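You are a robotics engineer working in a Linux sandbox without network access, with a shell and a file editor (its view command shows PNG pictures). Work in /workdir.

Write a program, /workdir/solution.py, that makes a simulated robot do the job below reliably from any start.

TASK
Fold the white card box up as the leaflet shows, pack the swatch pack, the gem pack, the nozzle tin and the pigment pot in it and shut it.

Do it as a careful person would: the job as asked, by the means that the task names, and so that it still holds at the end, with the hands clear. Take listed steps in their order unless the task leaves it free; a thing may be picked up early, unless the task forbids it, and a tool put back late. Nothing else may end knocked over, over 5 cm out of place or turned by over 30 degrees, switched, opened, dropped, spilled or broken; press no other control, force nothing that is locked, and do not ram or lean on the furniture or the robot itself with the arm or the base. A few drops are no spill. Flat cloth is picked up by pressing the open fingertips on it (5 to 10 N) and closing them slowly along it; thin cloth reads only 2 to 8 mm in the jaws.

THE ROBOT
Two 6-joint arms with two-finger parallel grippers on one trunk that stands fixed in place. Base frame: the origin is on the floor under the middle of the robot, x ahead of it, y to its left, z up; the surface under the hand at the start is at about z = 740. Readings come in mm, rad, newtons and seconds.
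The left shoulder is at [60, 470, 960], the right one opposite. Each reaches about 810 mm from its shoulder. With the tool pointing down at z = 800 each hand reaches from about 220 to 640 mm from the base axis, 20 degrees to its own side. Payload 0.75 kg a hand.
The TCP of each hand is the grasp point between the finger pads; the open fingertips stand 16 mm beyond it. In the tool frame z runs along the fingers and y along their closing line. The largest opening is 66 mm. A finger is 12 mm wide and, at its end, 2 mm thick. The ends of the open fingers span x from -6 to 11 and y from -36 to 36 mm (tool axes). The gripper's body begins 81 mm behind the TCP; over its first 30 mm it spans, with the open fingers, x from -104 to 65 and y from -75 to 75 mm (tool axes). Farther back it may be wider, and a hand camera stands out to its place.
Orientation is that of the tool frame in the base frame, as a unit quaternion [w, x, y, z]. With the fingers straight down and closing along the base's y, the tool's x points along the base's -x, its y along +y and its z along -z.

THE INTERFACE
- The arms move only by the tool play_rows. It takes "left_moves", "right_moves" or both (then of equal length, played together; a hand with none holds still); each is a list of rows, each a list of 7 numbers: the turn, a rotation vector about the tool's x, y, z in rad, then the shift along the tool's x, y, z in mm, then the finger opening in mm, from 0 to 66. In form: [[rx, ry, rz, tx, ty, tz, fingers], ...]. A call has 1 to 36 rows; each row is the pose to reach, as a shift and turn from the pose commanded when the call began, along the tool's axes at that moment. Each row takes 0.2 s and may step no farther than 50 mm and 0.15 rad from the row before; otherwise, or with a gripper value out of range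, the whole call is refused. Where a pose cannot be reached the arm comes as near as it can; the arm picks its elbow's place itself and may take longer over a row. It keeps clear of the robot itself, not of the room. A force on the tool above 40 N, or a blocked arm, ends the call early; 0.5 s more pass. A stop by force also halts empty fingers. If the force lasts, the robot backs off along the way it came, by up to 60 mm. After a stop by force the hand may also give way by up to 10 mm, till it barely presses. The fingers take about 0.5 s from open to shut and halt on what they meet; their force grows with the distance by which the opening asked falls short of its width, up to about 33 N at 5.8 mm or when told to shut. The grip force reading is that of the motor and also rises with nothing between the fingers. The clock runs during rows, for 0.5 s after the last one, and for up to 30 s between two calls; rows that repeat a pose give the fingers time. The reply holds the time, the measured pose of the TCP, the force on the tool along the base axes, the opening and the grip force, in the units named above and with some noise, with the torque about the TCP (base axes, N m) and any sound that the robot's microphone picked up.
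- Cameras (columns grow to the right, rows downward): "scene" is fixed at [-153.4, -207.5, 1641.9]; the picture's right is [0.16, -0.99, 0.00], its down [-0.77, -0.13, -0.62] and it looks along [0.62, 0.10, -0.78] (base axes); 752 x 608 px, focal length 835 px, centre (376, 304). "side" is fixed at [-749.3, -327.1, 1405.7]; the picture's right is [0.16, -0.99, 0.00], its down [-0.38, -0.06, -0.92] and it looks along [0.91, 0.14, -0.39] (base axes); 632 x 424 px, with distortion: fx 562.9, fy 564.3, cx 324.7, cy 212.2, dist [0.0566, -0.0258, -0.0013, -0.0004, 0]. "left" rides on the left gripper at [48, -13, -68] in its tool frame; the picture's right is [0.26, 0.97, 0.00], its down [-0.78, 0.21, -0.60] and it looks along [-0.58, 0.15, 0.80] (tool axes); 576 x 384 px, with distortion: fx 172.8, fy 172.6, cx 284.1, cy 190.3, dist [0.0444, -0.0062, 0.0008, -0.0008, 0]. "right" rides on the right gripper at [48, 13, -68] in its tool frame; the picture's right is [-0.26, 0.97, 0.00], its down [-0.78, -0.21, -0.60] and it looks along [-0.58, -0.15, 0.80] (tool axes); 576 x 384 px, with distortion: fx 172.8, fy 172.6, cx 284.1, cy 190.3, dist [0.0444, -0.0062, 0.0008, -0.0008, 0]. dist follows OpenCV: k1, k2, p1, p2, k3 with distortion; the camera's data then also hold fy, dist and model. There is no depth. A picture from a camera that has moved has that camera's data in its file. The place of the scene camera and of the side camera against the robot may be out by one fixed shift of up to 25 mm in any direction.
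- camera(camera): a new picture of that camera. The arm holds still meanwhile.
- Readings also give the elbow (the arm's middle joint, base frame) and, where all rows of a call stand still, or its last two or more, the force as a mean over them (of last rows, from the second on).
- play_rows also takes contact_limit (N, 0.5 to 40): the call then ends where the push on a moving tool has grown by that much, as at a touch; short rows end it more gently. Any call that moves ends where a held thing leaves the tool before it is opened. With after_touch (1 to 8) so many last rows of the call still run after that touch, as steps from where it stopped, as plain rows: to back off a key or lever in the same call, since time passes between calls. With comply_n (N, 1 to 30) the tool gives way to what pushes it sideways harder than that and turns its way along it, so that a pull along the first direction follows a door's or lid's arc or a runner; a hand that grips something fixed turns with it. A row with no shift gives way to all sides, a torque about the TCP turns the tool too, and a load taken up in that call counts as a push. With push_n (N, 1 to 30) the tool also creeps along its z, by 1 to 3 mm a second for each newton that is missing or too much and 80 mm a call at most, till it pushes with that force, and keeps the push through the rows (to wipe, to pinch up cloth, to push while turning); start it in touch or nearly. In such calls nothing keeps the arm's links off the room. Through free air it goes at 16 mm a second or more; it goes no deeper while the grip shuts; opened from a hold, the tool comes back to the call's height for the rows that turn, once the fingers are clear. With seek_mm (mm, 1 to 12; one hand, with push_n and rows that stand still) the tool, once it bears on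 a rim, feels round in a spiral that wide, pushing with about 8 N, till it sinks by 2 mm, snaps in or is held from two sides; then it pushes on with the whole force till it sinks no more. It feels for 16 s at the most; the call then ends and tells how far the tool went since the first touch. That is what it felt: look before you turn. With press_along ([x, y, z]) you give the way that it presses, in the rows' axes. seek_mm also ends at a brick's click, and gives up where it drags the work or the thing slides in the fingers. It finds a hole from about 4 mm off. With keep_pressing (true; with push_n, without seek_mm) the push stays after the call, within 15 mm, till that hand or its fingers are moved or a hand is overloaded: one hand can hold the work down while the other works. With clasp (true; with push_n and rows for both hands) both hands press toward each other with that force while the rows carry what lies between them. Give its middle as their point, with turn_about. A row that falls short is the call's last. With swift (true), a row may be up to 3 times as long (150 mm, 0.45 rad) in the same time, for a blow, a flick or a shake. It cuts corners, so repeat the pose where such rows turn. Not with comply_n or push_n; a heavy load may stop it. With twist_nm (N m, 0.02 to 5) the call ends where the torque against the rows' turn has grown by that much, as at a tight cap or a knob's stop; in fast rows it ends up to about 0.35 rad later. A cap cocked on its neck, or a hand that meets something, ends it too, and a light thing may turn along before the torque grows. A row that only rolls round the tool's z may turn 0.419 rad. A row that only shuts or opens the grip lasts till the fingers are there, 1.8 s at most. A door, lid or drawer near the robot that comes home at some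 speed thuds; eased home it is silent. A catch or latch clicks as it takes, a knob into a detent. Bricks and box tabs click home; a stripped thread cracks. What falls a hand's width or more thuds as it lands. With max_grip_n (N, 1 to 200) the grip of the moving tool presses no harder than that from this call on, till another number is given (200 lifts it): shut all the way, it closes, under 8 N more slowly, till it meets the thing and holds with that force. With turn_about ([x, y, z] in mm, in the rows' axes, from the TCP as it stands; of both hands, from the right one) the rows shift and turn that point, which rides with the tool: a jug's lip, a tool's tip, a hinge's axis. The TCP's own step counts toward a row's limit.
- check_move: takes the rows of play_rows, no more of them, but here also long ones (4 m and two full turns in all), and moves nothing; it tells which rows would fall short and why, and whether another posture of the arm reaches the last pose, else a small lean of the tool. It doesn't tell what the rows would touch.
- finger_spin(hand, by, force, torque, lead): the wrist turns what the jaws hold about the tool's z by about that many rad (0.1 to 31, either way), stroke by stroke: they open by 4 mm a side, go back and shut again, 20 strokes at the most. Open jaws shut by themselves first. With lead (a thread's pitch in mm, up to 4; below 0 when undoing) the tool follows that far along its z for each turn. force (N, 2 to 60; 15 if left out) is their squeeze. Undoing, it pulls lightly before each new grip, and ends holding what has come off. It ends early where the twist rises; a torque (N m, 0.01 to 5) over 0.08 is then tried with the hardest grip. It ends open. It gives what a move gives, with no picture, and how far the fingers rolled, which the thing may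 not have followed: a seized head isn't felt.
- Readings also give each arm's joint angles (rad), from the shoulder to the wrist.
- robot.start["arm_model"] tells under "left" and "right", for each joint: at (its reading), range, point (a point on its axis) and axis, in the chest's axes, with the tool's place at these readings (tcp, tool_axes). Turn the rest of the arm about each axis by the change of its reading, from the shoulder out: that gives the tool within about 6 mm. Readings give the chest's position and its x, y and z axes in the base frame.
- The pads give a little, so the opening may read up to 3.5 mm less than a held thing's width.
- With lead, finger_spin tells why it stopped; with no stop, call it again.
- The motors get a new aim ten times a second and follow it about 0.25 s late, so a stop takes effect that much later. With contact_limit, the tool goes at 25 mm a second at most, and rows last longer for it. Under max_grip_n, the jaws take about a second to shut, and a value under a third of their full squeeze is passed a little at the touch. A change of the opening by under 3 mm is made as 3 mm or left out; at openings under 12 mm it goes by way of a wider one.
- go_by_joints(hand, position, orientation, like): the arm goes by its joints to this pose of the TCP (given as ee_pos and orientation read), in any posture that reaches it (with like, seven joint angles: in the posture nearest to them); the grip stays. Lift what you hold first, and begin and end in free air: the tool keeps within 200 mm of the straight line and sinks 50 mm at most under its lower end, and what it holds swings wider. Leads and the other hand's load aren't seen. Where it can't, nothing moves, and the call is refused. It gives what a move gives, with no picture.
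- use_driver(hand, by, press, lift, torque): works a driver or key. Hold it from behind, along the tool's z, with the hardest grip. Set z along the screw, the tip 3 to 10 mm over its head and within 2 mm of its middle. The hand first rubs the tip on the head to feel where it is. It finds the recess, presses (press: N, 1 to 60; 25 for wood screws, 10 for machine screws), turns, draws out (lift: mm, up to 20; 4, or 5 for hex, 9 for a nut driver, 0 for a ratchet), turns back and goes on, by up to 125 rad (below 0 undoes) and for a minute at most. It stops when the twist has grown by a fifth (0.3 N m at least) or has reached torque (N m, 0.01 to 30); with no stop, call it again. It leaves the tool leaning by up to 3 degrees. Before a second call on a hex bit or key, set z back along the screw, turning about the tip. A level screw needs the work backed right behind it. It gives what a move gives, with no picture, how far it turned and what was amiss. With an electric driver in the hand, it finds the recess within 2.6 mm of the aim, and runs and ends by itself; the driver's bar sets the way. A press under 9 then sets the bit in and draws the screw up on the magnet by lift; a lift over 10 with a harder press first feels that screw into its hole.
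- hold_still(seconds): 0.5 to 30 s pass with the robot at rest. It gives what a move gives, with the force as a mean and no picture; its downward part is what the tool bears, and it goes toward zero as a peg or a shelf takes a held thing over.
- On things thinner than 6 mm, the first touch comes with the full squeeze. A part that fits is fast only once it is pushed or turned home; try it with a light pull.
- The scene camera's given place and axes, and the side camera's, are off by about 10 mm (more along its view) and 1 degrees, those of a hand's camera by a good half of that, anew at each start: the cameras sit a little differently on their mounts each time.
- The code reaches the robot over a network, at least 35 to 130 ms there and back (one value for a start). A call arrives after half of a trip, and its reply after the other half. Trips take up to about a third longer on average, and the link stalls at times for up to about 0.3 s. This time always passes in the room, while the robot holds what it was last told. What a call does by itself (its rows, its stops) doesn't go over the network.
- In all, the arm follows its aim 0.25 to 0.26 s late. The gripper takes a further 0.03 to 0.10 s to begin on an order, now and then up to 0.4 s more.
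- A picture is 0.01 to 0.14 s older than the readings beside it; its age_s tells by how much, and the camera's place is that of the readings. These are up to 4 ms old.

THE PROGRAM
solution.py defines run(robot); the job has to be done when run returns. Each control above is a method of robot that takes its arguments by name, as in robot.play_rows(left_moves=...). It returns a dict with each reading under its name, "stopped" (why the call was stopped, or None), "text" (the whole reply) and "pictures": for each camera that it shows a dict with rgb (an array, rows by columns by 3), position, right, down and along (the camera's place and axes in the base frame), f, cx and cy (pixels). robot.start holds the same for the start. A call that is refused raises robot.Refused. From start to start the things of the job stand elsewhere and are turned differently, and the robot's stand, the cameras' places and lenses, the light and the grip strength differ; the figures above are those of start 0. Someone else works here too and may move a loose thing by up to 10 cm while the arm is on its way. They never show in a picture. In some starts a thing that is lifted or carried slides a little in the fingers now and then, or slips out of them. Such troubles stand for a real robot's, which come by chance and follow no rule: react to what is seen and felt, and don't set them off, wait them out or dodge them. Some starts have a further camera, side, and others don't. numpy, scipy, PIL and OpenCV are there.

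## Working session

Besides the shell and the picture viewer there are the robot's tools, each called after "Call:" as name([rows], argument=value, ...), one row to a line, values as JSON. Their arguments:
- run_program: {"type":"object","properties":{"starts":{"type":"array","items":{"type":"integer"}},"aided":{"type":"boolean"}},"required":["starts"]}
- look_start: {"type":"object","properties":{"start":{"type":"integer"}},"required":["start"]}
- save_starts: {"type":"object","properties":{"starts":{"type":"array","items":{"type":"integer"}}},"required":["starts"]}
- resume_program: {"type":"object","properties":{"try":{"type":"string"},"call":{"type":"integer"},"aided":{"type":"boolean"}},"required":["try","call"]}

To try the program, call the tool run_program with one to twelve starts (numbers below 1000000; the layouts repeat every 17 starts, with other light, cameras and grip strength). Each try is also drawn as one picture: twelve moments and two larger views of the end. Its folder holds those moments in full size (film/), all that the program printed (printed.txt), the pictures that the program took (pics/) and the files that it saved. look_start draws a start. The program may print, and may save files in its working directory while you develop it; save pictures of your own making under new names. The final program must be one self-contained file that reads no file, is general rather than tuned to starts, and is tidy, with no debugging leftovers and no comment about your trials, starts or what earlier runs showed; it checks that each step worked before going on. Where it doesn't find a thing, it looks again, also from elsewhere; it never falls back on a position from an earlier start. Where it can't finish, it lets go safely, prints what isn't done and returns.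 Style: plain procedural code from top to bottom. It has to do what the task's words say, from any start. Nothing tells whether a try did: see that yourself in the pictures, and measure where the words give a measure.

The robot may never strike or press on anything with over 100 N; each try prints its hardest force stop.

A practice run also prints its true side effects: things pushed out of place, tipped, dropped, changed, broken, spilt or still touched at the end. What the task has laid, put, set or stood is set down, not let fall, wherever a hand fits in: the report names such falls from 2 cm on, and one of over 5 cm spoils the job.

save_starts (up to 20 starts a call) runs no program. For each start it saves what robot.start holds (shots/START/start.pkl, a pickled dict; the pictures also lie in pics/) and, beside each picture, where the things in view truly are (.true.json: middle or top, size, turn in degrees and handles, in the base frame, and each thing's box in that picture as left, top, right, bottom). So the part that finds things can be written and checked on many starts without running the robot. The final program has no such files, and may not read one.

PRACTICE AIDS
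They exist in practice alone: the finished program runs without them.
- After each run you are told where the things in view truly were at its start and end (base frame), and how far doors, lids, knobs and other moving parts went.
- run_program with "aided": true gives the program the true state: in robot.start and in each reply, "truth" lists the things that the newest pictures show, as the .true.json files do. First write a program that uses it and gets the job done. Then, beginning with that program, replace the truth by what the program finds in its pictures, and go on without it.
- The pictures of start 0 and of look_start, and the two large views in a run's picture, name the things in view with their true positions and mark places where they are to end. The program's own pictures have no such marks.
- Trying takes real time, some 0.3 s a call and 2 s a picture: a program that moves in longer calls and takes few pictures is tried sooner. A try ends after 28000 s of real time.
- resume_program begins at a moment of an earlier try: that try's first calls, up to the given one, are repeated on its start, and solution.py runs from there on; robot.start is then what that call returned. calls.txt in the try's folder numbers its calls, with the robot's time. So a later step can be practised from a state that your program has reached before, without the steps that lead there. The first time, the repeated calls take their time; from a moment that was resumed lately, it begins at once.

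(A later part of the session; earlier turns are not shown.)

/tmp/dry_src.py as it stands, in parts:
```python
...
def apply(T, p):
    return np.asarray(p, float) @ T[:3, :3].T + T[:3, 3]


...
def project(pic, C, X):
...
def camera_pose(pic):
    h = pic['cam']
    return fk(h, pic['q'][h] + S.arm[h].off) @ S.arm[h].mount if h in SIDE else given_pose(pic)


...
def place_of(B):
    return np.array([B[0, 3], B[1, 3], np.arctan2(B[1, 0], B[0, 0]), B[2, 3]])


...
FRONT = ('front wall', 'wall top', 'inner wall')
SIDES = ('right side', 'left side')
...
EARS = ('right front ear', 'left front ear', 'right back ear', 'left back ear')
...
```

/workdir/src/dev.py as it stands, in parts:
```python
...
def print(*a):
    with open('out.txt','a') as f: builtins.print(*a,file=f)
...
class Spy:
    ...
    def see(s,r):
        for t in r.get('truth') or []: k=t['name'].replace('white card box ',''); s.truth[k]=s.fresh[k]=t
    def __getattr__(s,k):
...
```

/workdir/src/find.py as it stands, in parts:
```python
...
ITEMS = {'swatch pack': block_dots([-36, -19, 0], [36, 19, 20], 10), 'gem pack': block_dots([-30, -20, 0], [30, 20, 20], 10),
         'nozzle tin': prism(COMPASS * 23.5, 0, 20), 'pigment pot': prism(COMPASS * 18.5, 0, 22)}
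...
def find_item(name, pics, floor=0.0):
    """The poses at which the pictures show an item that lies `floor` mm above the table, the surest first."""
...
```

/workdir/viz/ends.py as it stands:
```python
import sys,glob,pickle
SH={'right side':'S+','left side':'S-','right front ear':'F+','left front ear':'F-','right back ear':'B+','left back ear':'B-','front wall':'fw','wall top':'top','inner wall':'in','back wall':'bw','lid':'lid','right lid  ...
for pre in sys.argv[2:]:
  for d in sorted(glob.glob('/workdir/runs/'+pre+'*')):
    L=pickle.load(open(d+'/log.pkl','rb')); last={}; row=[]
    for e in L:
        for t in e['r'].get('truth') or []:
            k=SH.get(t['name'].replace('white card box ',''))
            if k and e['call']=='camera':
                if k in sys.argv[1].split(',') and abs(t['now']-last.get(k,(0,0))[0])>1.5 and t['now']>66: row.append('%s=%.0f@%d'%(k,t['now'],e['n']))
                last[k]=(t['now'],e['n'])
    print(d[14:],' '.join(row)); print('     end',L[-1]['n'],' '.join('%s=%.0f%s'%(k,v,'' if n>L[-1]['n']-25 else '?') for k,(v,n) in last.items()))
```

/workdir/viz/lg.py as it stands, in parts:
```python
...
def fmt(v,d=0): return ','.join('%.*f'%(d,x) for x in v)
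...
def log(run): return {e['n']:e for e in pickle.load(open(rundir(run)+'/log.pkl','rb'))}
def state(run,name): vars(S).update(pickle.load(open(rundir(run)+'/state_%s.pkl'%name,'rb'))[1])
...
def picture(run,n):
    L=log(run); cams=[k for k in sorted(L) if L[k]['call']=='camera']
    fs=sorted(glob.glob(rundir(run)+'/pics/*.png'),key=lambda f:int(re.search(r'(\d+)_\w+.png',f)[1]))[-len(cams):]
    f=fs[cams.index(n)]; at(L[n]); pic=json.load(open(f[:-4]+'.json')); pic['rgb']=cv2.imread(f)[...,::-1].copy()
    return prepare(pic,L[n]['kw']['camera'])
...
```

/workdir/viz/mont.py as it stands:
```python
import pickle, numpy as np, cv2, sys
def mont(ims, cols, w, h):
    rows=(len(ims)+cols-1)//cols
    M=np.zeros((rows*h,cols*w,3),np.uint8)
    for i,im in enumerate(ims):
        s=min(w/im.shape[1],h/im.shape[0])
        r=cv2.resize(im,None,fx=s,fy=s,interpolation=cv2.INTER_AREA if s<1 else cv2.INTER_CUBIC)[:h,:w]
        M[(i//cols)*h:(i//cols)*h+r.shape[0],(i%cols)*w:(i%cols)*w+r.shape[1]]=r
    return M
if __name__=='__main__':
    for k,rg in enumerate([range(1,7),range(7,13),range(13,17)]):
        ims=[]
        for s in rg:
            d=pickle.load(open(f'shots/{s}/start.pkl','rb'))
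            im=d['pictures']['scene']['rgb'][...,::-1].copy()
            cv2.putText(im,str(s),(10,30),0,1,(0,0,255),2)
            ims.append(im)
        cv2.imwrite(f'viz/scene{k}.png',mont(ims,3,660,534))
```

View /workdir/runs/078_start44/film.png

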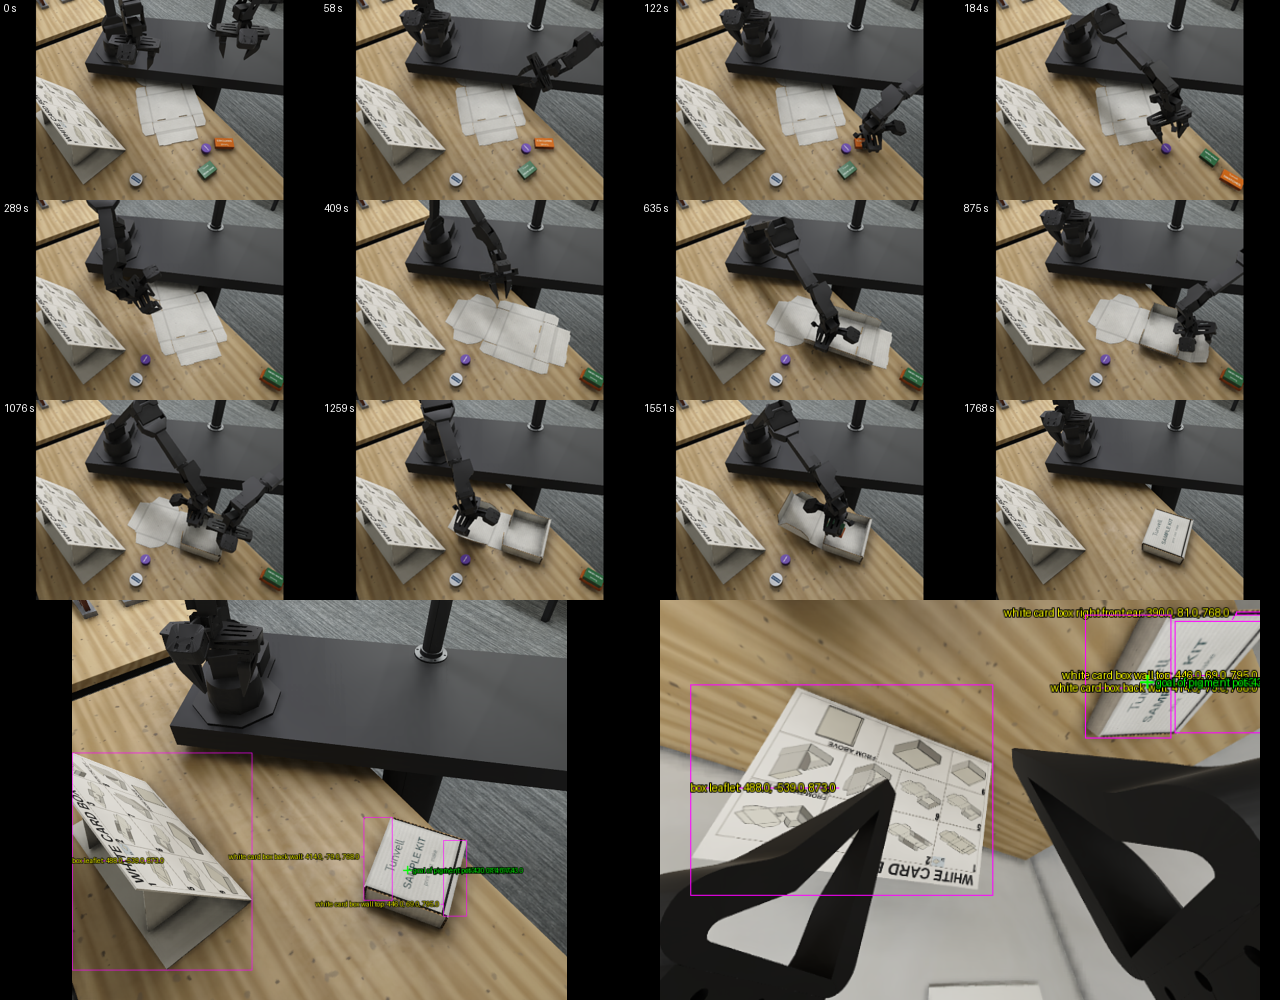

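```bash
cd /workdir && python3 - <<'EOF'
import sys; sys.path.insert(0,'/workdir/viz'); sys.argv=sys.argv[:1]
from lg import *
L=log('078_start44'); last={}
for n in sorted(L):
    for k,T in L[n]['items'].items():
        p=fmt(place_of(T)[:3]*[1,1,57.3])+',z%.0f'%T[2,3]
        if last.get(k)!=p: print(n,k[:3],p,L[n-1]['by'][-3:] if n-1 in L else ''); last[k]=p
EOF
sed -n '/^ITEMS/,$p' src/find.py | grep -n "" | sed -n 1,200p | cut -d: -f2- | sed -n '/def item_\|def find_item\|^ITEMS\|^HUES/,$p' | head -90
```

```text
33 swa 455,64,97,z740 ['survey', 'sight_in', 'take']
33 gem 574,5,133,z740 ['survey', 'sight_in', 'take']
33 noz 649,-242,46,z740 ['survey', 'sight_in', 'take']
33 pig 490,-1,90,z740 ['survey', 'sight_in', 'take']
38 swa 455,65,98,z740 ['g', 'hover_over', 'take']
48 swa 572,230,-115,z740 ['carry_item', 'move', 'play']
53 gem 574,5,135,z740 ['g', 'hover_over', 'take']
64 gem 500,158,-125,z740 ['carry_item', 'move', 'play']
70 pig 489,-3,90,z740 ['g', 'hover_over', 'take']
81 pig 572,-226,25,z740 ['carry_item', 'move', 'play']
96 swa 335,-589,53,z740 ['g', 'look', 'take']
99 gem 500,159,-125,z740 ['g', 'hover_over', 'take']
109 gem 572,230,-115,z740 ['carry_item', 'move', 'play']
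133 swa 570,223,39,z740 ['g', 'look', 'take']
153 gem 576,260,63,z740 ['g', 'look', 'take']
176 gem 591,253,64,z740 ['g', 'look', 'take']
176 noz 647,-243,-0,z740 ['g', 'look', 'take']
176 pig 574,-228,92,z740 ['g', 'look', 'take']
225 swa 591,-232,-11,z741 ['g', 'look', 'take']
225 gem 591,252,63,z741 ['g', 'look', 'take']
225 noz 648,-244,138,z741 ['g', 'look', 'take']
225 pig 574,-228,138,z741 ['g', 'look', 'take']
241 swa 564,224,68,z741 ['g', 'look', 'take']
241 gem 594,256,66,z741 ['g', 'look', 'take']
241 noz 649,-244,45,z741 ['g', 'look', 'take']
241 pig 575,-229,44,z741 ['g', 'look', 'take']
257 gem 593,256,65,z741 ['g', 'look', 'take']
257 noz 648,-243,-0,z741 ['g', 'look', 'take']
286 pig 573,-228,43,z741 ['g', 'look', 'take']
301 swa 571,221,55,z741 ['g', 'look', 'take']
301 gem 577,278,60,z741 ['g', 'look', 'take']
317 swa 572,220,54,z741 ['g', 'look', 'take']
317 gem 578,278,61,z741 ['g', 'look', 'take']
339 swa 568,228,65,z741 ['g', 'look', 'take']
339 gem 599,246,66,z741 ['g', 'look', 'take']
339 noz 648,-242,46,z741 ['g', 'look', 'take']
339 pig 574,-229,1,z741 ['g', 'look', 'take']
358 gem 586,253,62,z741 ['g', 'look', 'take']
358 noz 649,-243,140,z741 ['g', 'look', 'take']
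358 pig 573,-228,-2,z741 ['g', 'look', 'take']
380 gem 593,256,67,z741 ['g', 'look', 'take']
380 noz 649,-245,136,z741 ['g', 'look', 'take']
380 pig 575,-228,97,z741 ['g', 'look', 'take']
401 gem 587,276,62,z741 ['g', 'look', 'take']
423 gem 589,250,64,z741 ['g', 'look', 'take']
423 noz 649,-244,138,z741 ['g', 'look', 'take']
423 pig 575,-229,92,z741 ['g', 'look', 'take']
444 gem 591,251,64,z741 ['g', 'look', 'take']
444 noz 650,-244,138,z741 ['g', 'look', 'take']
444 pig 575,-228,94,z741 ['g', 'look', 'take']
460 gem 584,251,62,z741 ['g', 'look', 'take']
460 noz 650,-244,139,z741 ['g', 'look', 'take']
460 pig 574,-228,94,z741 ['g', 'look', 'take']
477 swa 337,-564,61,z741 ['g', 'look', 'take']
477 pig 574,-229,1,z741 ['g', 'look', 'take']
501 gem 589,250,64,z741 ['g', 'look', 'take']
501 noz 649,-244,-0,z741 ['g', 'look', 'take']
501 pig 573,-228,3,z741 ['g', 'look', 'take']
541 gem 589,251,64,z741 ['g', 'look', 'take']
541 noz 650,-245,44,z741 ['g', 'look', 'take']
541 pig 575,-229,137,z741 ['g', 'look', 'take']
571 gem 592,254,65,z741 ['g', 'look', 'take']
571 noz 650,-244,45,z741 ['g', 'look', 'take']
571 pig 576,-229,138,z741 ['g', 'look', 'take']
586 gem 590,252,66,z741 ['g', 'look', 'take']
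586 noz 652,-245,90,z741 ['g', 'look', 'take']
586 pig 576,-230,44,z741 ['g', 'look', 'take']
630 gem 580,255,64,z741 ['g', 'look', 'take']
659 gem 582,254,61,z741 ['g', 'look', 'take']
659 noz 650,-245,88,z741 ['g', 'look', 'take']
659 pig 575,-229,139,z741 ['g', 'look', 'take']
683 gem 588,250,63,z741 ['g', 'look', 'take']
683 noz 649,-244,95,z741 ['g', 'look', 'take']
683 pig 575,-230,96,z741 ['g', 'look', 'take']
712 swa 565,231,63,z741 ['g', 'overview', 'take']
728 swa 569,226,65,z741 ['g', 'overview', 'take']
740 swa 397,-26,-102,z744 ['carry_item', 'move', 'play']
746 noz 650,-244,137,z741 ['g', 'look', 'take']
746 pig 575,-229,1,z741 ['g', 'look', 'take']
750 noz 649,-244,138,z741 ['g', 'look', 'take']
750 pig 575,-228,93,z741 ['g', 'look', 'take']
766 gem 407,-18,79,z741 ['g', 'overview', 'take']
782 gem 406,-18,79,z741 ['g', 'overview', 'take']
794 gem 459,-44,78,z744 ['carry_item', 'move', 'play']
799 swa 397,-26,-103,z744 ['g', 'look', 'take']
799 gem 475,-12,90,z744 ['g', 'look', 'take']
799 noz 648,-244,2,z741 ['g', 'look', 'take']
801 noz 653,-243,2,z741 ['g', 'hover_over', 'take']
815 noz 473,19,58,z744 ['carry_item', 'move', 'play']
820 swa 400,-26,-103,z744 ['g', 'look', 'take']
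820 gem 478,-12,90,z744 ['g', 'look', 'take']
824 swa 399,-26,-103,z744 ['g', 'look', 'take']
824 gem 477,-13,90,z744 ['g', 'look', 'take']
826 pig 574,-225,93,z741 ['g', 'hover_over', 'take']
836 pig 413,35,77,z744 ['carry_item', 'move', 'play']
841 noz 472,19,58,z744 ['g', 'look', 'take']
841 pig 413,37,44,z744 ['g', 'look', 'take']
889 swa 400,-23,-103,z744 ['g', 'look', 'take']
889 gem 479,-10,90,z744 ['g', 'look', 'take']
889 noz 474,22,58,z744 ['g', 'look', 'take']
889 pig 414,40,44,z744 ['g', 'look', 'take']
905 swa 401,-23,-103,z744 ['g', 'look', 'take']
905 gem 480,-9,90,z744 ['g', 'look', 'take']
905 noz 475,23,58,z744 ['g', 'look', 'take']
905 pig 415,40,44,z744 ['g', 'look', 'take']
ITEMS = {'swatch pack': block_dots([-36, -19, 0], [36, 19, 20], 10), 'gem pack': block_dots([-30, -20, 0], [30, 20, 20], 10),
         'nozzle tin': prism(COMPASS * 23.5, 0, 20), 'pigment pot': prism(COMPASS * 18.5, 0, 22)}
PATCHES = [('swatch pack', ITEMS['swatch pack'], lambda r, g, b: (g < 0.73 * r) & (b < 0.44 * r) & (r > 70)),
           ('swatch pack', ITEMS['swatch pack'], lambda r, g, b: (r - g > 0.49 * (r - b)) & (g < 0.92 * r) & (g > 0.93 * b) & (r > 70)),
           ('gem pack', ITEMS['gem pack'], lambda r, g, b: (g > 1.05 * r) & (g > 1.2 * b) & (g > 30)),
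           ('gem pack', ITEMS['gem pack'], lambda r, g, b: (g > 1.07 * r) & (g > 1.07 * b) & (g > 30)),
           ('nozzle tin', prism(COMPASS * 23, 20), lambda r, g, b: (r - b < 0.08 * (r + g + b)) & (abs(2 * g - r - b) < 0.25 * g) & (g > 65)),
           ('nozzle tin', prism(SQUARE * [18.5, 5.5], 20), lambda r, g, b: (b > 1.2 * r) & (g > r) & (b > 1.08 * g) & (b > 50)),
           ('pigment pot', ITEMS['pigment pot'], lambda r, g, b: (b > 1.15 * g) & (r > 1.1 * g) & (b > 40))]


def from_above(pic, mask):
    return np.nan_to_num(pixels(mask.astype(np.float32), project(pic, camera_pose(pic), GRID)))


def wood_and_white(pics):
    """For each cell of the table's plane, in how many pictures it looks like wood and in how many like white card."""
    wood = sum(from_above(p, (p['warm'] > 0.085) & (p['light'] > 60) & (p['open'] > 0)) for p in pics)
    return wood, sum(from_above(p, (np.abs(p['warm']) < 0.065) & (p['light'] > 105) & (p['open'] > 0)) for p in pics)


def cells(polygons, corner=GRID[0, 0], shape=GRID.shape[:2], grow=0):
    """A mask of the cells that lie in or near any of the polygons."""
    mask = np.zeros(shape, np.float32)
    for P in polygons:
        cv2.fillConvexPoly(mask, cv2.convexHull(np.round(16 * (P[:, 1::-1] - corner[1::-1]) / CELL).astype(np.int32)), 1.0, shift=4)
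    return cv2.dilate(mask, np.ones((2 * grow + 1,) * 2))


def shadows(B, angles):
    return [apply(F, PANELS[n].rim) for n, F in frames(B, angles).items()]


def match(evidence, template, count):
    """The distinct poses at which a square template covers the most evidence."""
    n, found, poses = len(template), [], []
    for heading in range(0, 360, 3):
        turned = cv2.warpAffine(template, cv2.getRotationMatrix2D((n // 2, n // 2), heading, 1), (n, n))
        score = cv2.filter2D(evidence.astype(np.float32), -1, turned, borderType=cv2.BORDER_CONSTANT)
        peaks = np.argwhere((score == cv2.dilate(score, np.ones((15, 15)))) & (score > 0.5 * score.max()))
        found += [(-score[i, j], *GRID[i, j, :2], np.radians(heading), S.B[2, 3]) for i, j in peaks[:20]]
    for x in sorted(found):
        if len(poses) < count and all(np.abs(box_pose(x[1:]) - B)[:2].max(0) @ [200, 0, 0, 1] > 80 for B in poses):
            poses.append(box_pose(x[1:]))
    return poses


def search_box(pics, count):
    """Rough poses that the box may have: white within its outline and wood around it."""
    inside, wider = [cells(shadows(np.eye(4), S.ang), np.full(2, -45 * CELL), (91, 91), grow) for grow in (0, 4)]
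    wood, white = wood_and_white(pics)
    return match((white - wood) / np.maximum(white + wood, 1), inside / inside.sum() - 1.3 * (wider - inside) / (wider - inside).sum(), count)


def search_near(pics):
    """Rough poses that a box which has shifted may have: of those at which little of it falls on wood, the best supported."""
    steps = product(range(-120, 121, 10), range(-120, 121, 10), np.radians(range(-24, 25, 4)), [0])
    poses = np.array([box_pose(place_of(S.B) + step) for step in steps])
    P = carry(poses, np.concatenate([apply(F, PANELS[n].face) for n, F in frames(np.eye(4), S.ang).items()]))
    amiss = [np.maximum((p['warm'] > 0.085) * p['open'], 0.1 * (1 - p['open'])) for p in pics]
    cost = sum(np.nan_to_num(pixels(plane, project(p, camera_pose(p), P)), nan=0.1).sum(1) for p, plane in zip(pics, amiss))
    return sorted(poses[np.argsort(cost)[:250]], key=lambda B: -support(pics[:3], B, S.ang, list(PANELS), 8))[:3]


def map_room(pics):
    """The table's edges, the walls that may stand along its far ones, and the leaflet, a board that leans back from its foot."""
    wood, white = wood_and_white(pics)
    box = cells(shadows(S.B, S.ang), grow=2) > 0
    bare = cv2.morphologyEx((wood > np.maximum(white, 0.9)).astype(np.uint8), cv2.MORPH_OPEN, np.ones((3, 3))) > 0
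    _, parts = cv2.connectedComponents((bare | box).astype(np.uint8))
    top = (bare & (parts == parts[box][0])).astype(np.uint8)
    rim = GRID[top > cv2.erode(top, np.ones((3, 3)))]
    sides = [np.array([rz(a + k * np.pi / 2)[:, 0] for k in range(4)]) for a in np.radians(np.arange(0, 90, 1))]
    normals = max(sides, key=lambda N: np.exp((rim @ N.T - np.percentile(rim @ N.T, 99, axis=0)).clip(None, 0) / 12).sum())
    S.table = np.c_[normals, -np.percentile(rim @ normals.T, 97, axis=0)]
    S.walls = np.array([e - [0, 0, 0, 30] for e in S.table if max(e @ np.r_[shoulder(h), 1] for h in SIDE) < -90]).reshape(-1, 4)
    template = np.zeros((71, 71), np.float32)
    template[30:43, 3:68] = -1
    template[35:43, 9:62] = 1
    poses = match((on_table(GRID) > 12) * (wood < 0.5) * (white > 0.9) * ~box, template, 12)
    L = max(poses, key=lambda L: unit(L[:3, 3] - S.B[:3, 3]) @ L[:3, 0] > 0.3)
    board = [(d, w, max(1.42 * d, 0)) for d in np.arange(-6, 190, 13) for w in np.arange(-220, 221, 22)]
    S.leaflet = apply(L, board + [(d, w, z) for d in range(60, 181, 30) for w in (-220, 220) for z in range(0, int(1.4 * d), 30)])


def on_table(P):
    """How far within the table's edges points lie."""
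    return -(P @ S.table[:, :3].T + S.table[:, 3]).max(-1)
```

```bash
cd /workdir && sed -n '/^def on_table/,$p' src/find.py | tail -n +5; python3 - <<'EOF'
import sys; sys.path.insert(0,'/workdir/viz'); sys.argv=sys.argv[:1]
from lg import *
run='078_start44'; state(run,'2'); L=log(run); ims=[]
for n in (95,224,476):
    n=max(k for k in L if k<=n and L[k]['call']=='camera'); p=picture(run,n); f=find_item('swatch pack',[p]); im=p['rgb'][...,::-1].copy()
    for T in f:
        print(n,fmt(T[:3,3]))
        for a in project(p,camera_pose(p),apply(T,ITEMS['swatch pack'])): cv2.circle(im,(int(a[0]),int(a[1])),1,(255,0,0),-1)
    ims.append(im)
cv2.imwrite('viz/a.png',np.hstack(ims))
EOF
```

```text
def fit_patch(pic, patch, shape):
    """The pose of a shape on the table that covers a patch of a picture, and its doubt in mm (None where it does not fit)."""
    C, spots = camera_pose(pic), np.argwhere(patch)[:, ::-1] + 0.5
    extent = (spots @ COMPASS.T).max(0) + 0.3
    size = np.mean(extent + np.roll(extent, 12))
    start = GRID.reshape(-1, 3)[np.linalg.norm(project(pic, C, GRID + 15 * UP) - spots.mean(0), axis=-1).argmin()]

    def miss(x):
        return (project(pic, C, apply(box_pose([*x[:3], S.B[2, 3]]), shape)) @ COMPASS.T).max(0) + x[3] - extent
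    fits = [solve(miss, x, x, [100, 100, 0.5, 3], 1.0, 6) for x in [np.r_[start[:2], a, 0] for a in (0, 0.8, 1.6, 2.4)]]
    x, _, r = min(fits, key=lambda fit: np.abs(fit[2]).mean())
    if np.abs(np.sort(r)[:18]).mean() < 0.4 + 0.016 * size and r.max() < 2 + 0.2 * size and abs(x[3]) < 1.3 + 0.035 * size and on_table(np.r_[x[:2], 0]) > -20:
        return (np.abs(r).mean() + 0.3 * abs(x[3]) + 0.5) * np.linalg.norm(start - C[:3, 3]) / pic['f'], box_pose([*x[:3], S.B[2, 3]])


def find_item(name, pics, floor=0.0):
    """The poses at which the pictures show an item that lies `floor` mm above the table, the surest first."""
    found = []
    for pic in pics:
        clear = np.maximum(pic['open'], pic['colour'].std(2) > 0.15 * pic['colour'].mean(2))
        for shape, colour in [p[1:] for p in PATCHES if p[0] == name]:
            mask = cv2.morphologyEx(colour(*np.moveaxis(pic['colour'], 2, 0)).astype(np.uint8), cv2.MORPH_CLOSE, np.ones((3, 3)))
            count, parts, stats, _ = cv2.connectedComponentsWithStats(mask)
            whole = [k for k in range(1, count) if 25 < stats[k, 4] < 30000 and clear[parts == k].mean() > 0.8]
            found += [fit_patch(pic, parts == k, shape + floor * UP) for k in sorted(whole, key=lambda k: -stats[k, 4])[:6]]
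    return [shift(floor * UP) @ B for _, B in sorted(filter(None, found), key=lambda f: f[0])]


def find_blank(pics):
    """Find the flat blank in the pictures and keep those that show it as views for the calibration."""
    tried = []
    for B in search_box(pics, 6):
        fits = [see_flat(pic, B) for pic in pics]
        tried.append((sum(max(f.agree - 0.55 * f.count, 0) for f in fits), B, fits))
        if sum(f.agree > max(0.75 * f.count, 250) for f in fits) > 1:
            break
    score, S.B, fits = max(tried, key=lambda t: t[0])
    if score < 40:
        raise Trouble('the flat box is not to be seen')
    S.places, S.views = [place_of(S.B)], []
    keep_views(fits)


def keep_views(fits):
    for f in fits:
        f.place = len(S.places) - 1
        S.views += [f] * bool(f.agree > max(70, 0.55 * f.count))
    return calibrate()
95 335,-589,740
224 591,-232,741
476 337,-564,741
```

View /workdir/viz/a.png

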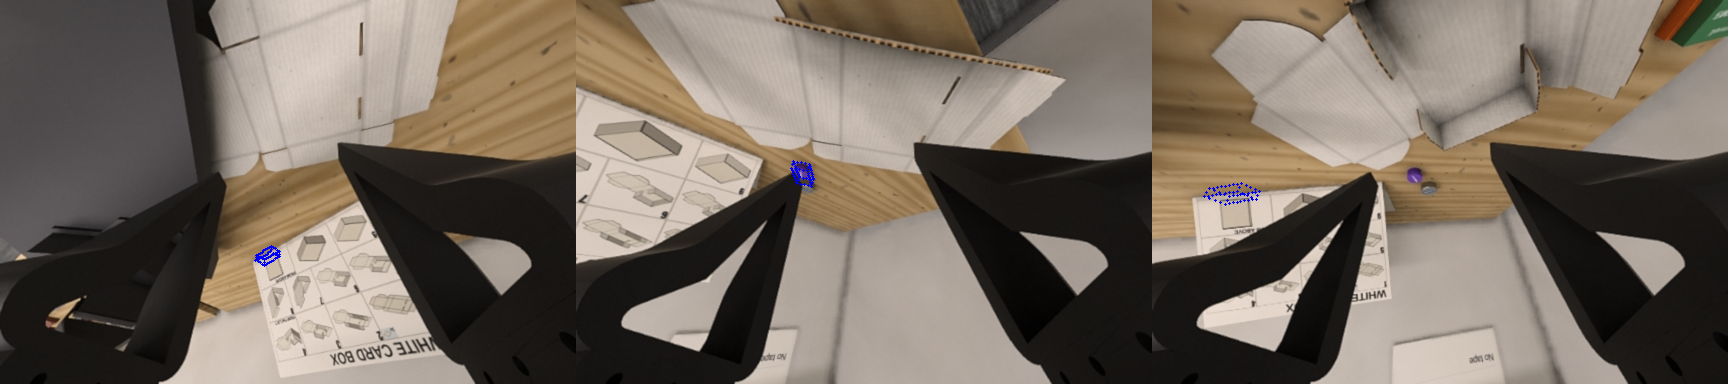

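```bash
cd /workdir && cat > viz/false.py <<'EOF'
import sys; sys.path.insert(0,'/workdir/viz'); runs=sys.argv[1:]; sys.argv=sys.argv[:1]
from lg import *
tot=0
for d in sorted(sum([glob.glob('/workdir/runs/%s*'%r) for r in runs],[])):
    run=d.split('/')[-1]; L=log(run); truth={}; last={}; out=[]
    for n in sorted(L):
        e=L[n]
        for k,T in e['items'].items():
            if k in last and not np.allclose(last[k],T) and k not in e['packed'] and n-1 in L and L[n-1]['call']=='camera':
                tot+=1
                # truth now: newest sighting, unless carried since
                if k in truth and truth[k][0]>carried.get(k,0):
                    err=np.linalg.norm(T[:2,3]-truth[k][1][:2])
                    if err>22: out.append('%d %s err %.0f jump %.0f by %s%s'%(n,k[:3],err,np.linalg.norm((T-last[k])[:2,3]),L[n-1]['by'][-2],' (old truth)'*(truth[k][0]<n-12)))
            elif k in last and not np.allclose(last[k],T): carried[k]=n
            elif k not in last: carried=globals().setdefault('carried',{}); carried[k]=0
            last[k]=T
        for t in e['r'].get('truth') or []:
            if t['name'] in ITEMS: truth[t['name']]=(n,np.array(t['centre']))
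    if out: print(run,'; '.join(out[:7]),len(out))
print(tot)
EOF
python3 viz/false.py 069 071 075 078
```

```text
069_start13 454 swa err 229 jump 228 by look; 467 swa err 229 jump 0 by look 2
071_start39 694 noz err 93 jump 99 by look 1
078_start44 96 swa err 849 jump 853 by look; 153 gem err 34 jump 30 by look; 176 gem err 37 jump 16 by look; 225 swa err 462 jump 456 by look; 225 gem err 37 jump 1 by look; 241 gem err 42 jump 5 by look; 257 gem err 41 jump 1 by look 24
078_start53 117 swa err 24 jump 20 by look 1
2093
```

```bash
cd /workdir && python3 viz/lg.py 078_start45 480 492 left | cut -c1-200; python3 viz/lg.py 078_start45 556 566 left | cut -c1-200; python3 viz/ends.py fw,in 078_start45
```

```text
480 camera right
481 swing<travel<press<loc |l 367,32,331 miss 1.5,-0.1,-1.8 F -1,-2,1 w66.0/66 f0 
482 swing<travel<press<loc |l 367,32,331 miss 1.6,0.1,-1.7 F -1,-2,-1 w66.0/66 f0 
483 camera right
484 move<arrive<press<lock |l 367,33,331 miss 1.6,0.2,-1.7 F -0,-2,0 w66.0/66 f0 
485 settle<arrive<press<lo |l 367,33,331 miss 1.6,0.2,-1.6 F -1,-1,-0 w66.0/66 f0 
486 move<press<lock_front |l 367,33,331 miss 1.6,0.3,-1.5 F -1,-1,-1 w66.0/66 f0 
487 lean<press<lock_front |l 367,33,331 miss 1.6,0.3,-1.5 F -1,-1,-0 w66.0/66 f0 
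488 swing<travel<lock_fron |l 205,-31,69 miss 2.6,-0.6,2.4 F -1,-1,3 w57.2/56 f0 
489 move<lock_front<attemp |l 207,-33,22 miss 4.7,-2.5,11.0 F 15,10,24 w56.1/56 f0 
490 settle<lock_front<atte |l 207,-32,23 miss 4.6,-2.1,11.2 F 1,2,4 w56.1/56 f0 
491 set_grip<let_go<attemp |l 205,-33,26 miss -2.4,-0.5,3.1 F 2,3,5 w65.1/66 f0 
492 move<lift_off<let_go<a |l 205,-37,37 miss -1.9,-4.3,8.6 F -2,-3,-3 w66.0/66 f0 
556 settle<arrive<press<lo |l 365,39,331 miss 0.7,0.4,-1.8 F -0,-1,-0 w66.0/66 f0 
557 move<press<lock_front |l 365,39,331 miss 0.8,0.4,-1.8 F -2,-1,0 w66.0/66 f0 
558 lean<press<lock_front |l 365,40,331 miss 0.8,0.5,-1.7 F -1,-1,0 w66.0/66 f0 
559 swing<travel<lock_fron |l 198,-30,81 miss 0.5,0.0,2.4 F 2,3,1 w55.9/56 f0 
560 move<lock_front<attemp |l 197,-29,26 miss -0.8,1.1,2.2 F 3,3,2 w55.9/56 f0 
561 move<lock_front<attemp |l 77,-30,72 miss 12.1,0.1,12.5 F 5,4,3 w61.6/53 f0 
562 move<lock_front<attemp |l 63,-30,66 miss -1.6,0.0,5.8 F 4,3,5 w53.7/53 f2 
563 move<lock_front<attemp |l 61,-30,58 miss -6.2,0.2,10.7 F 2,4,11 w39.2/38 f3 
564 move<lock_front<attemp |l 59,-30,55 miss -8.6,0.2,23.2 F 9,8,23 w33.9/32 f6 
565 move<lock_front<attemp |l 61,-31,52 miss -11.4,-0.2,34.7 F 1,0,2 w30.6/14 f5 
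566 set_grip<let_go<attemp |l 62,-31,52 miss 0.6,-0.1,0.3 F 2,2,2 w40.3/41 f0 
078_start45 
     end 579 W+=0 B+=89 flap=0? in=54 lid=-0 top=7 bw=-0 fw=49 F-=90 S+=82 F+=87 S-=80 B-=90 W-=0
```

```bash
cd /workdir && python3 viz/lg.py 078_start45 440 463 | cut -c1-190; python3 - <<'EOF'
import sys; sys.path.insert(0,'/workdir/viz'); sys.argv=sys.argv[:1]
from lg import *
L=log('078_start45')
for n in range(420,482):
    t={x['name'].replace('white card box ',''):x for x in L[n]['r'].get('truth') or []}
    if t: print(n,' '.join('%s=%.0f'%(k,t[k]['now']) for k in FRONT+SIDES+EARS[:2] if k in t), t.get('white card box',{}).get('centre'))
EOF
```

```text
440 move<lift_off<lay_over |l 365,57,330 miss 3.0,0.2,-2.3 F -0,-2,-0 w65.8/66 f0 |r 1,74,10 miss 0.8,0.5,2.3 F 5,-4,-2 w65.8/66 f0 
441 move<lift_off<lay_over |r 1,73,75 miss 1.5,0.3,2.6 F -1,-0,-2 w65.8/66 f0 
442 swing<travel<look |r -36,54,215 miss 1.6,-0.2,4.0 F 2,-2,-2 w65.8/66 f0 
443 camera right
444 swing<travel<look |r -105,40,274 miss 1.0,-0.8,-0.4 F 4,-5,2 w65.8/66 f0 
445 camera right
446 swing<travel<park<pin_ |l 364,63,331 miss 3.1,0.2,-1.8 F -1,-2,-0 w65.8/66 f0 |r -383,113,325 miss 1.1,-0.9,-2.2 F 1,-3,2 w65.8/66 f0 
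447 swing<travel<press<pin |l 60,-78,74 miss 1.1,1.4,1.1 F 7,5,0 w65.8/66 f0 |r -384,115,325 miss -0.2,0.4,-2.2 F 1,-4,1 w65.8/66 f0 
448 camera left
449 move<arrive<press<pin_ |l 59,-79,12 miss 0.8,0.8,1.0 F -2,-3,1 w65.8/66 f0 
450 move<press<pin_down<la |l 59,-79,4 miss 0.9,1.0,2.0 F 1,-1,9 w65.8/66 f0 
451 lean<press<pin_down<la 
452 move<lay_over |l 60,-68,7 miss 1.3,-0.9,2.1 F -3,-4,19 w45.3/40 f6 
453 wait<lay_over<attempt 
454 lean<lay_over |l 60,-66,7 miss 1.1,1.7,2.1 F -2,-1,0 w40.5/40 f0 
455 move<lay_over |l 58,-74,3 miss -0.1,5.2,1.5 F 8,8,10 w66.0/66 f2 
456 move<lift_off<lay_over |l 58,-80,10 miss -0.1,-0.3,2.5 F 1,1,-3 w65.6/66 f0 
457 move<lift_off<lay_over |l 59,-80,75 miss 0.7,-0.4,2.9 F 0,1,-2 w65.6/66 f0 
458 swing<travel<park<look |l 360,60,333 miss -1.0,-2.6,-0.1 F -2,-3,2 w65.6/66 f0 
459 swing<travel<look |l 361,61,332 miss 0.5,-1.5,-0.8 F -2,-3,1 w65.6/66 f0 |r -68,12,209 miss -1.1,1.3,1.5 F -5,4,-1 w65.8/66 f0 
460 camera right
461 swing<travel<look |l 362,62,332 miss 1.0,-0.7,-0.9 F -2,-4,1 w65.6/66 f0 |r -65,-9,212 miss 0.4,-0.8,0.8 F -5,4,-2 w65.8/66 f0 
462 camera right
463 swing<travel<park<pin_ |l 364,48,332 miss 1.3,-0.1,-0.7 F 0,-2,0 w65.6/66 f0 |r -382,110,326 miss -0.5,-1.0,-1.9 F 2,-4,2 w65.8/66 f0 
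420 front wall=52 wall top=1 inner wall=14 right side=75 left side=69 right front ear=87 left front ear=90 [393.0, 11.0, 741.0]
421 front wall=52 wall top=1 inner wall=14 right side=75 left side=69 right front ear=87 left front ear=90 [392.0, 11.0, 742.0]
422 front wall=52 wall top=1 inner wall=14 right side=75 left side=69 right front ear=87 left front ear=90 [392.0, 11.0, 742.0]
423 front wall=52 wall top=1 inner wall=14 right side=75 left side=69 right front ear=87 left front ear=90 [392.0, 11.0, 742.0]
424 inner wall=14 right side=75 left side=69 right front ear=87 [392.0, 11.0, 742.0]
425 inner wall=14 right side=75 left side=69 right front ear=87 [392.0, 11.0, 742.0]
426 right side=75 left side=69 right front ear=87 left front ear=90 [392.0, 11.0, 742.0]
427 right side=75 left side=69 right front ear=87 left front ear=90 [392.0, 11.0, 742.0]
428 front wall=52 wall top=1 inner wall=14 right side=75 left side=69 right front ear=87 left front ear=90 [392.0, 11.0, 742.0]
429 front wall=52 wall top=1 inner wall=14 right side=75 left side=69 right front ear=87 left front ear=90 [392.0, 11.0, 742.0]
430 front wall=52 wall top=1 inner wall=14 right side=75 left side=69 right front ear=87 left front ear=90 [392.0, 11.0, 742.0]
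431 front wall=52 wall top=1 inner wall=14 right side=75 left side=69 right front ear=87 left front ear=90 [392.0, 11.0, 742.0]
432 front wall=52 wall top=1 inner wall=14 right side=75 left side=69 right front ear=87 left front ear=90 [392.0, 11.0, 742.0]
433 front wall=52 wall top=1 inner wall=14 right side=75 left side=69 right front ear=87 left front ear=90 [392.0, 11.0, 742.0]
434 front wall=52 wall top=1 inner wall=14 right side=75 left side=69 right front ear=87 left front ear=90 [393.0, 11.0, 741.0]
435 front wall=52 wall top=1 inner wall=14 right side=75 left side=69 right front ear=87 left front ear=90 [393.0, 11.0, 741.0]
436 front wall=52 wall top=1 inner wall=14 right side=88 left side=69 right front ear=87 left front ear=90 [393.0, 11.0, 741.0]
437 front wall=52 wall top=1 inner wall=14 right side=88 left side=69 right front ear=87 left front ear=90 [393.0, 12.0, 741.0]
438 front wall=52 wall top=1 inner wall=14 right side=91 left side=69 right front ear=88 left front ear=90 [393.0, 12.0, 741.0]
439 front wall=52 wall top=1 inner wall=14 right side=84 left side=69 right front ear=87 left front ear=90 [398.0, 13.0, 741.0]
440 front wall=52 wall top=1 inner wall=14 right side=84 left side=69 right front ear=87 left front ear=90 [397.0, 13.0, 742.0]
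441 front wall=52 wall top=1 inner wall=14 right side=84 left side=69 right front ear=87 left front ear=90 [397.0, 13.0, 742.0]
442 front wall=52 wall top=1 inner wall=14 right side=84 left side=69 right front ear=87 left front ear=90 [397.0, 13.0, 742.0]
443 front wall=52 wall top=1 inner wall=14 right side=84 left side=69 right front ear=87 left front ear=90 [397.0, 13.0, 742.0]
444 inner wall=14 right side=84 left side=69 right front ear=87 left front ear=90 [397.0, 13.0, 742.0]
445 inner wall=14 right side=84 left side=69 right front ear=87 left front ear=90 [397.0, 13.0, 742.0]
446 front wall=52 wall top=1 inner wall=14 right front ear=87 left front ear=90 [397.0, 13.0, 742.0]
447 front wall=52 wall top=1 inner wall=14 right side=84 left side=69 right front ear=87 left front ear=90 [397.0, 13.0, 742.0]
448 front wall=52 wall top=1 inner wall=14 right side=84 left side=69 right front ear=87 left front ear=90 [397.0, 13.0, 742.0]
449 front wall=52 wall top=1 inner wall=14 right side=84 left side=69 right front ear=87 left front ear=83 [397.0, 13.0, 742.0]
450 front wall=52 wall top=1 inner wall=14 right side=84 left side=69 right front ear=87 left front ear=81 [398.0, 13.0, 741.0]
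451 front wall=52 wall top=1 inner wall=14 right side=84 left side=69 right front ear=87 left front ear=81 [398.0, 13.0, 741.0]
452 front wall=8 wall top=1 inner wall=14 right side=84 left side=91 right front ear=87 left front ear=78 [398.0, 13.0, 741.0]
453 front wall=7 wall top=1 inner wall=14 right side=84 left side=91 right front ear=87 left front ear=78 [398.0, 13.0, 741.0]
454 front wall=20 wall top=1 inner wall=14 right side=84 left side=88 right front ear=87 left front ear=78 [391.0, 13.0, 742.0]
455 front wall=21 wall top=1 inner wall=14 right side=84 left side=79 right front ear=87 left front ear=76 [388.0, 11.0, 742.0]
456 front wall=21 wall top=1 inner wall=14 right side=84 left side=78 right front ear=87 left front ear=75 [388.0, 11.0, 742.0]
457 front wall=21 wall top=1 inner wall=14 right side=84 left side=78 right front ear=87 left front ear=75 [388.0, 11.0, 742.0]
458 front wall=21 wall top=1 inner wall=14 right front ear=87 left front ear=75 [388.0, 11.0, 742.0]
459 front wall=21 right side=84 left side=78 right front ear=87 left front ear=75 [388.0, 11.0, 742.0]
460 front wall=21 right side=84 left side=78 right front ear=87 left front ear=75 [388.0, 11.0, 742.0]
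461 front wall=21 right side=84 left side=78 right front ear=87 left front ear=75 [388.0, 11.0, 742.0]
462 front wall=21 right side=84 left side=78 right front ear=87 left front ear=75 [388.0, 11.0, 742.0]
463 front wall=21 wall top=1 inner wall=14 right front ear=87 left front ear=75 [388.0, 11.0, 742.0]
464 front wall=21 wall top=1 inner wall=14 right side=84 left side=78 right front ear=87 left front ear=75 [388.0, 11.0, 742.0]
465 front wall=21 wall top=1 inner wall=14 right side=84 left side=78 right front ear=87 left front ear=75 [388.0, 11.0, 742.0]
466 front wall=21 wall top=1 inner wall=14 right side=84 left side=78 right front ear=87 left front ear=75 [388.0, 11.0, 742.0]
467 front wall=21 wall top=1 inner wall=14 right side=84 left side=78 right front ear=87 left front ear=75 [388.0, 11.0, 742.0]
468 front wall=21 wall top=1 inner wall=14 right side=84 left side=78 right front ear=87 left front ear=75 [388.0, 11.0, 741.0]
469 front wall=21 wall top=1 inner wall=14 right side=84 left side=78 right front ear=87 left front ear=75 [388.0, 11.0, 741.0]
470 front wall=6 wall top=1 inner wall=14 right side=84 left side=91 right front ear=87 left front ear=74 [388.0, 11.0, 741.0]
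471 front wall=5 wall top=1 inner wall=14 right side=84 left side=91 right front ear=87 left front ear=74 [388.0, 11.0, 741.0]
472 front wall=5 wall top=1 inner wall=14 right side=84 left side=91 right front ear=87 left front ear=74 [388.0, 11.0, 742.0]
473 front wall=18 wall top=1 inner wall=14 right side=84 left side=80 right front ear=87 left front ear=74 [379.0, 9.0, 741.0]
474 front wall=18 wall top=1 inner wall=14 right side=84 left side=80 right front ear=87 left front ear=74 [380.0, 9.0, 742.0]
475 front wall=18 wall top=1 inner wall=14 right side=84 left side=80 right front ear=87 left front ear=74 [380.0, 9.0, 742.0]
476 front wall=18 wall top=1 inner wall=14 right front ear=87 left front ear=74 [380.0, 9.0, 742.0]
477 front wall=18 right side=84 left side=80 right front ear=87 left front ear=74 [380.0, 9.0, 742.0]
478 front wall=18 right side=84 left side=80 right front ear=87 left front ear=74 [380.0, 9.0, 742.0]
479 front wall=18 right side=84 left side=80 right front ear=87 left front ear=74 [380.0, 9.0, 742.0]
480 front wall=18 right side=84 left side=80 right front ear=87 left front ear=74 [380.0, 9.0, 742.0]
481 front wall=18 wall top=1 right side=84 left side=80 right front ear=87 left front ear=74 [380.0, 9.0, 742.0]
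```

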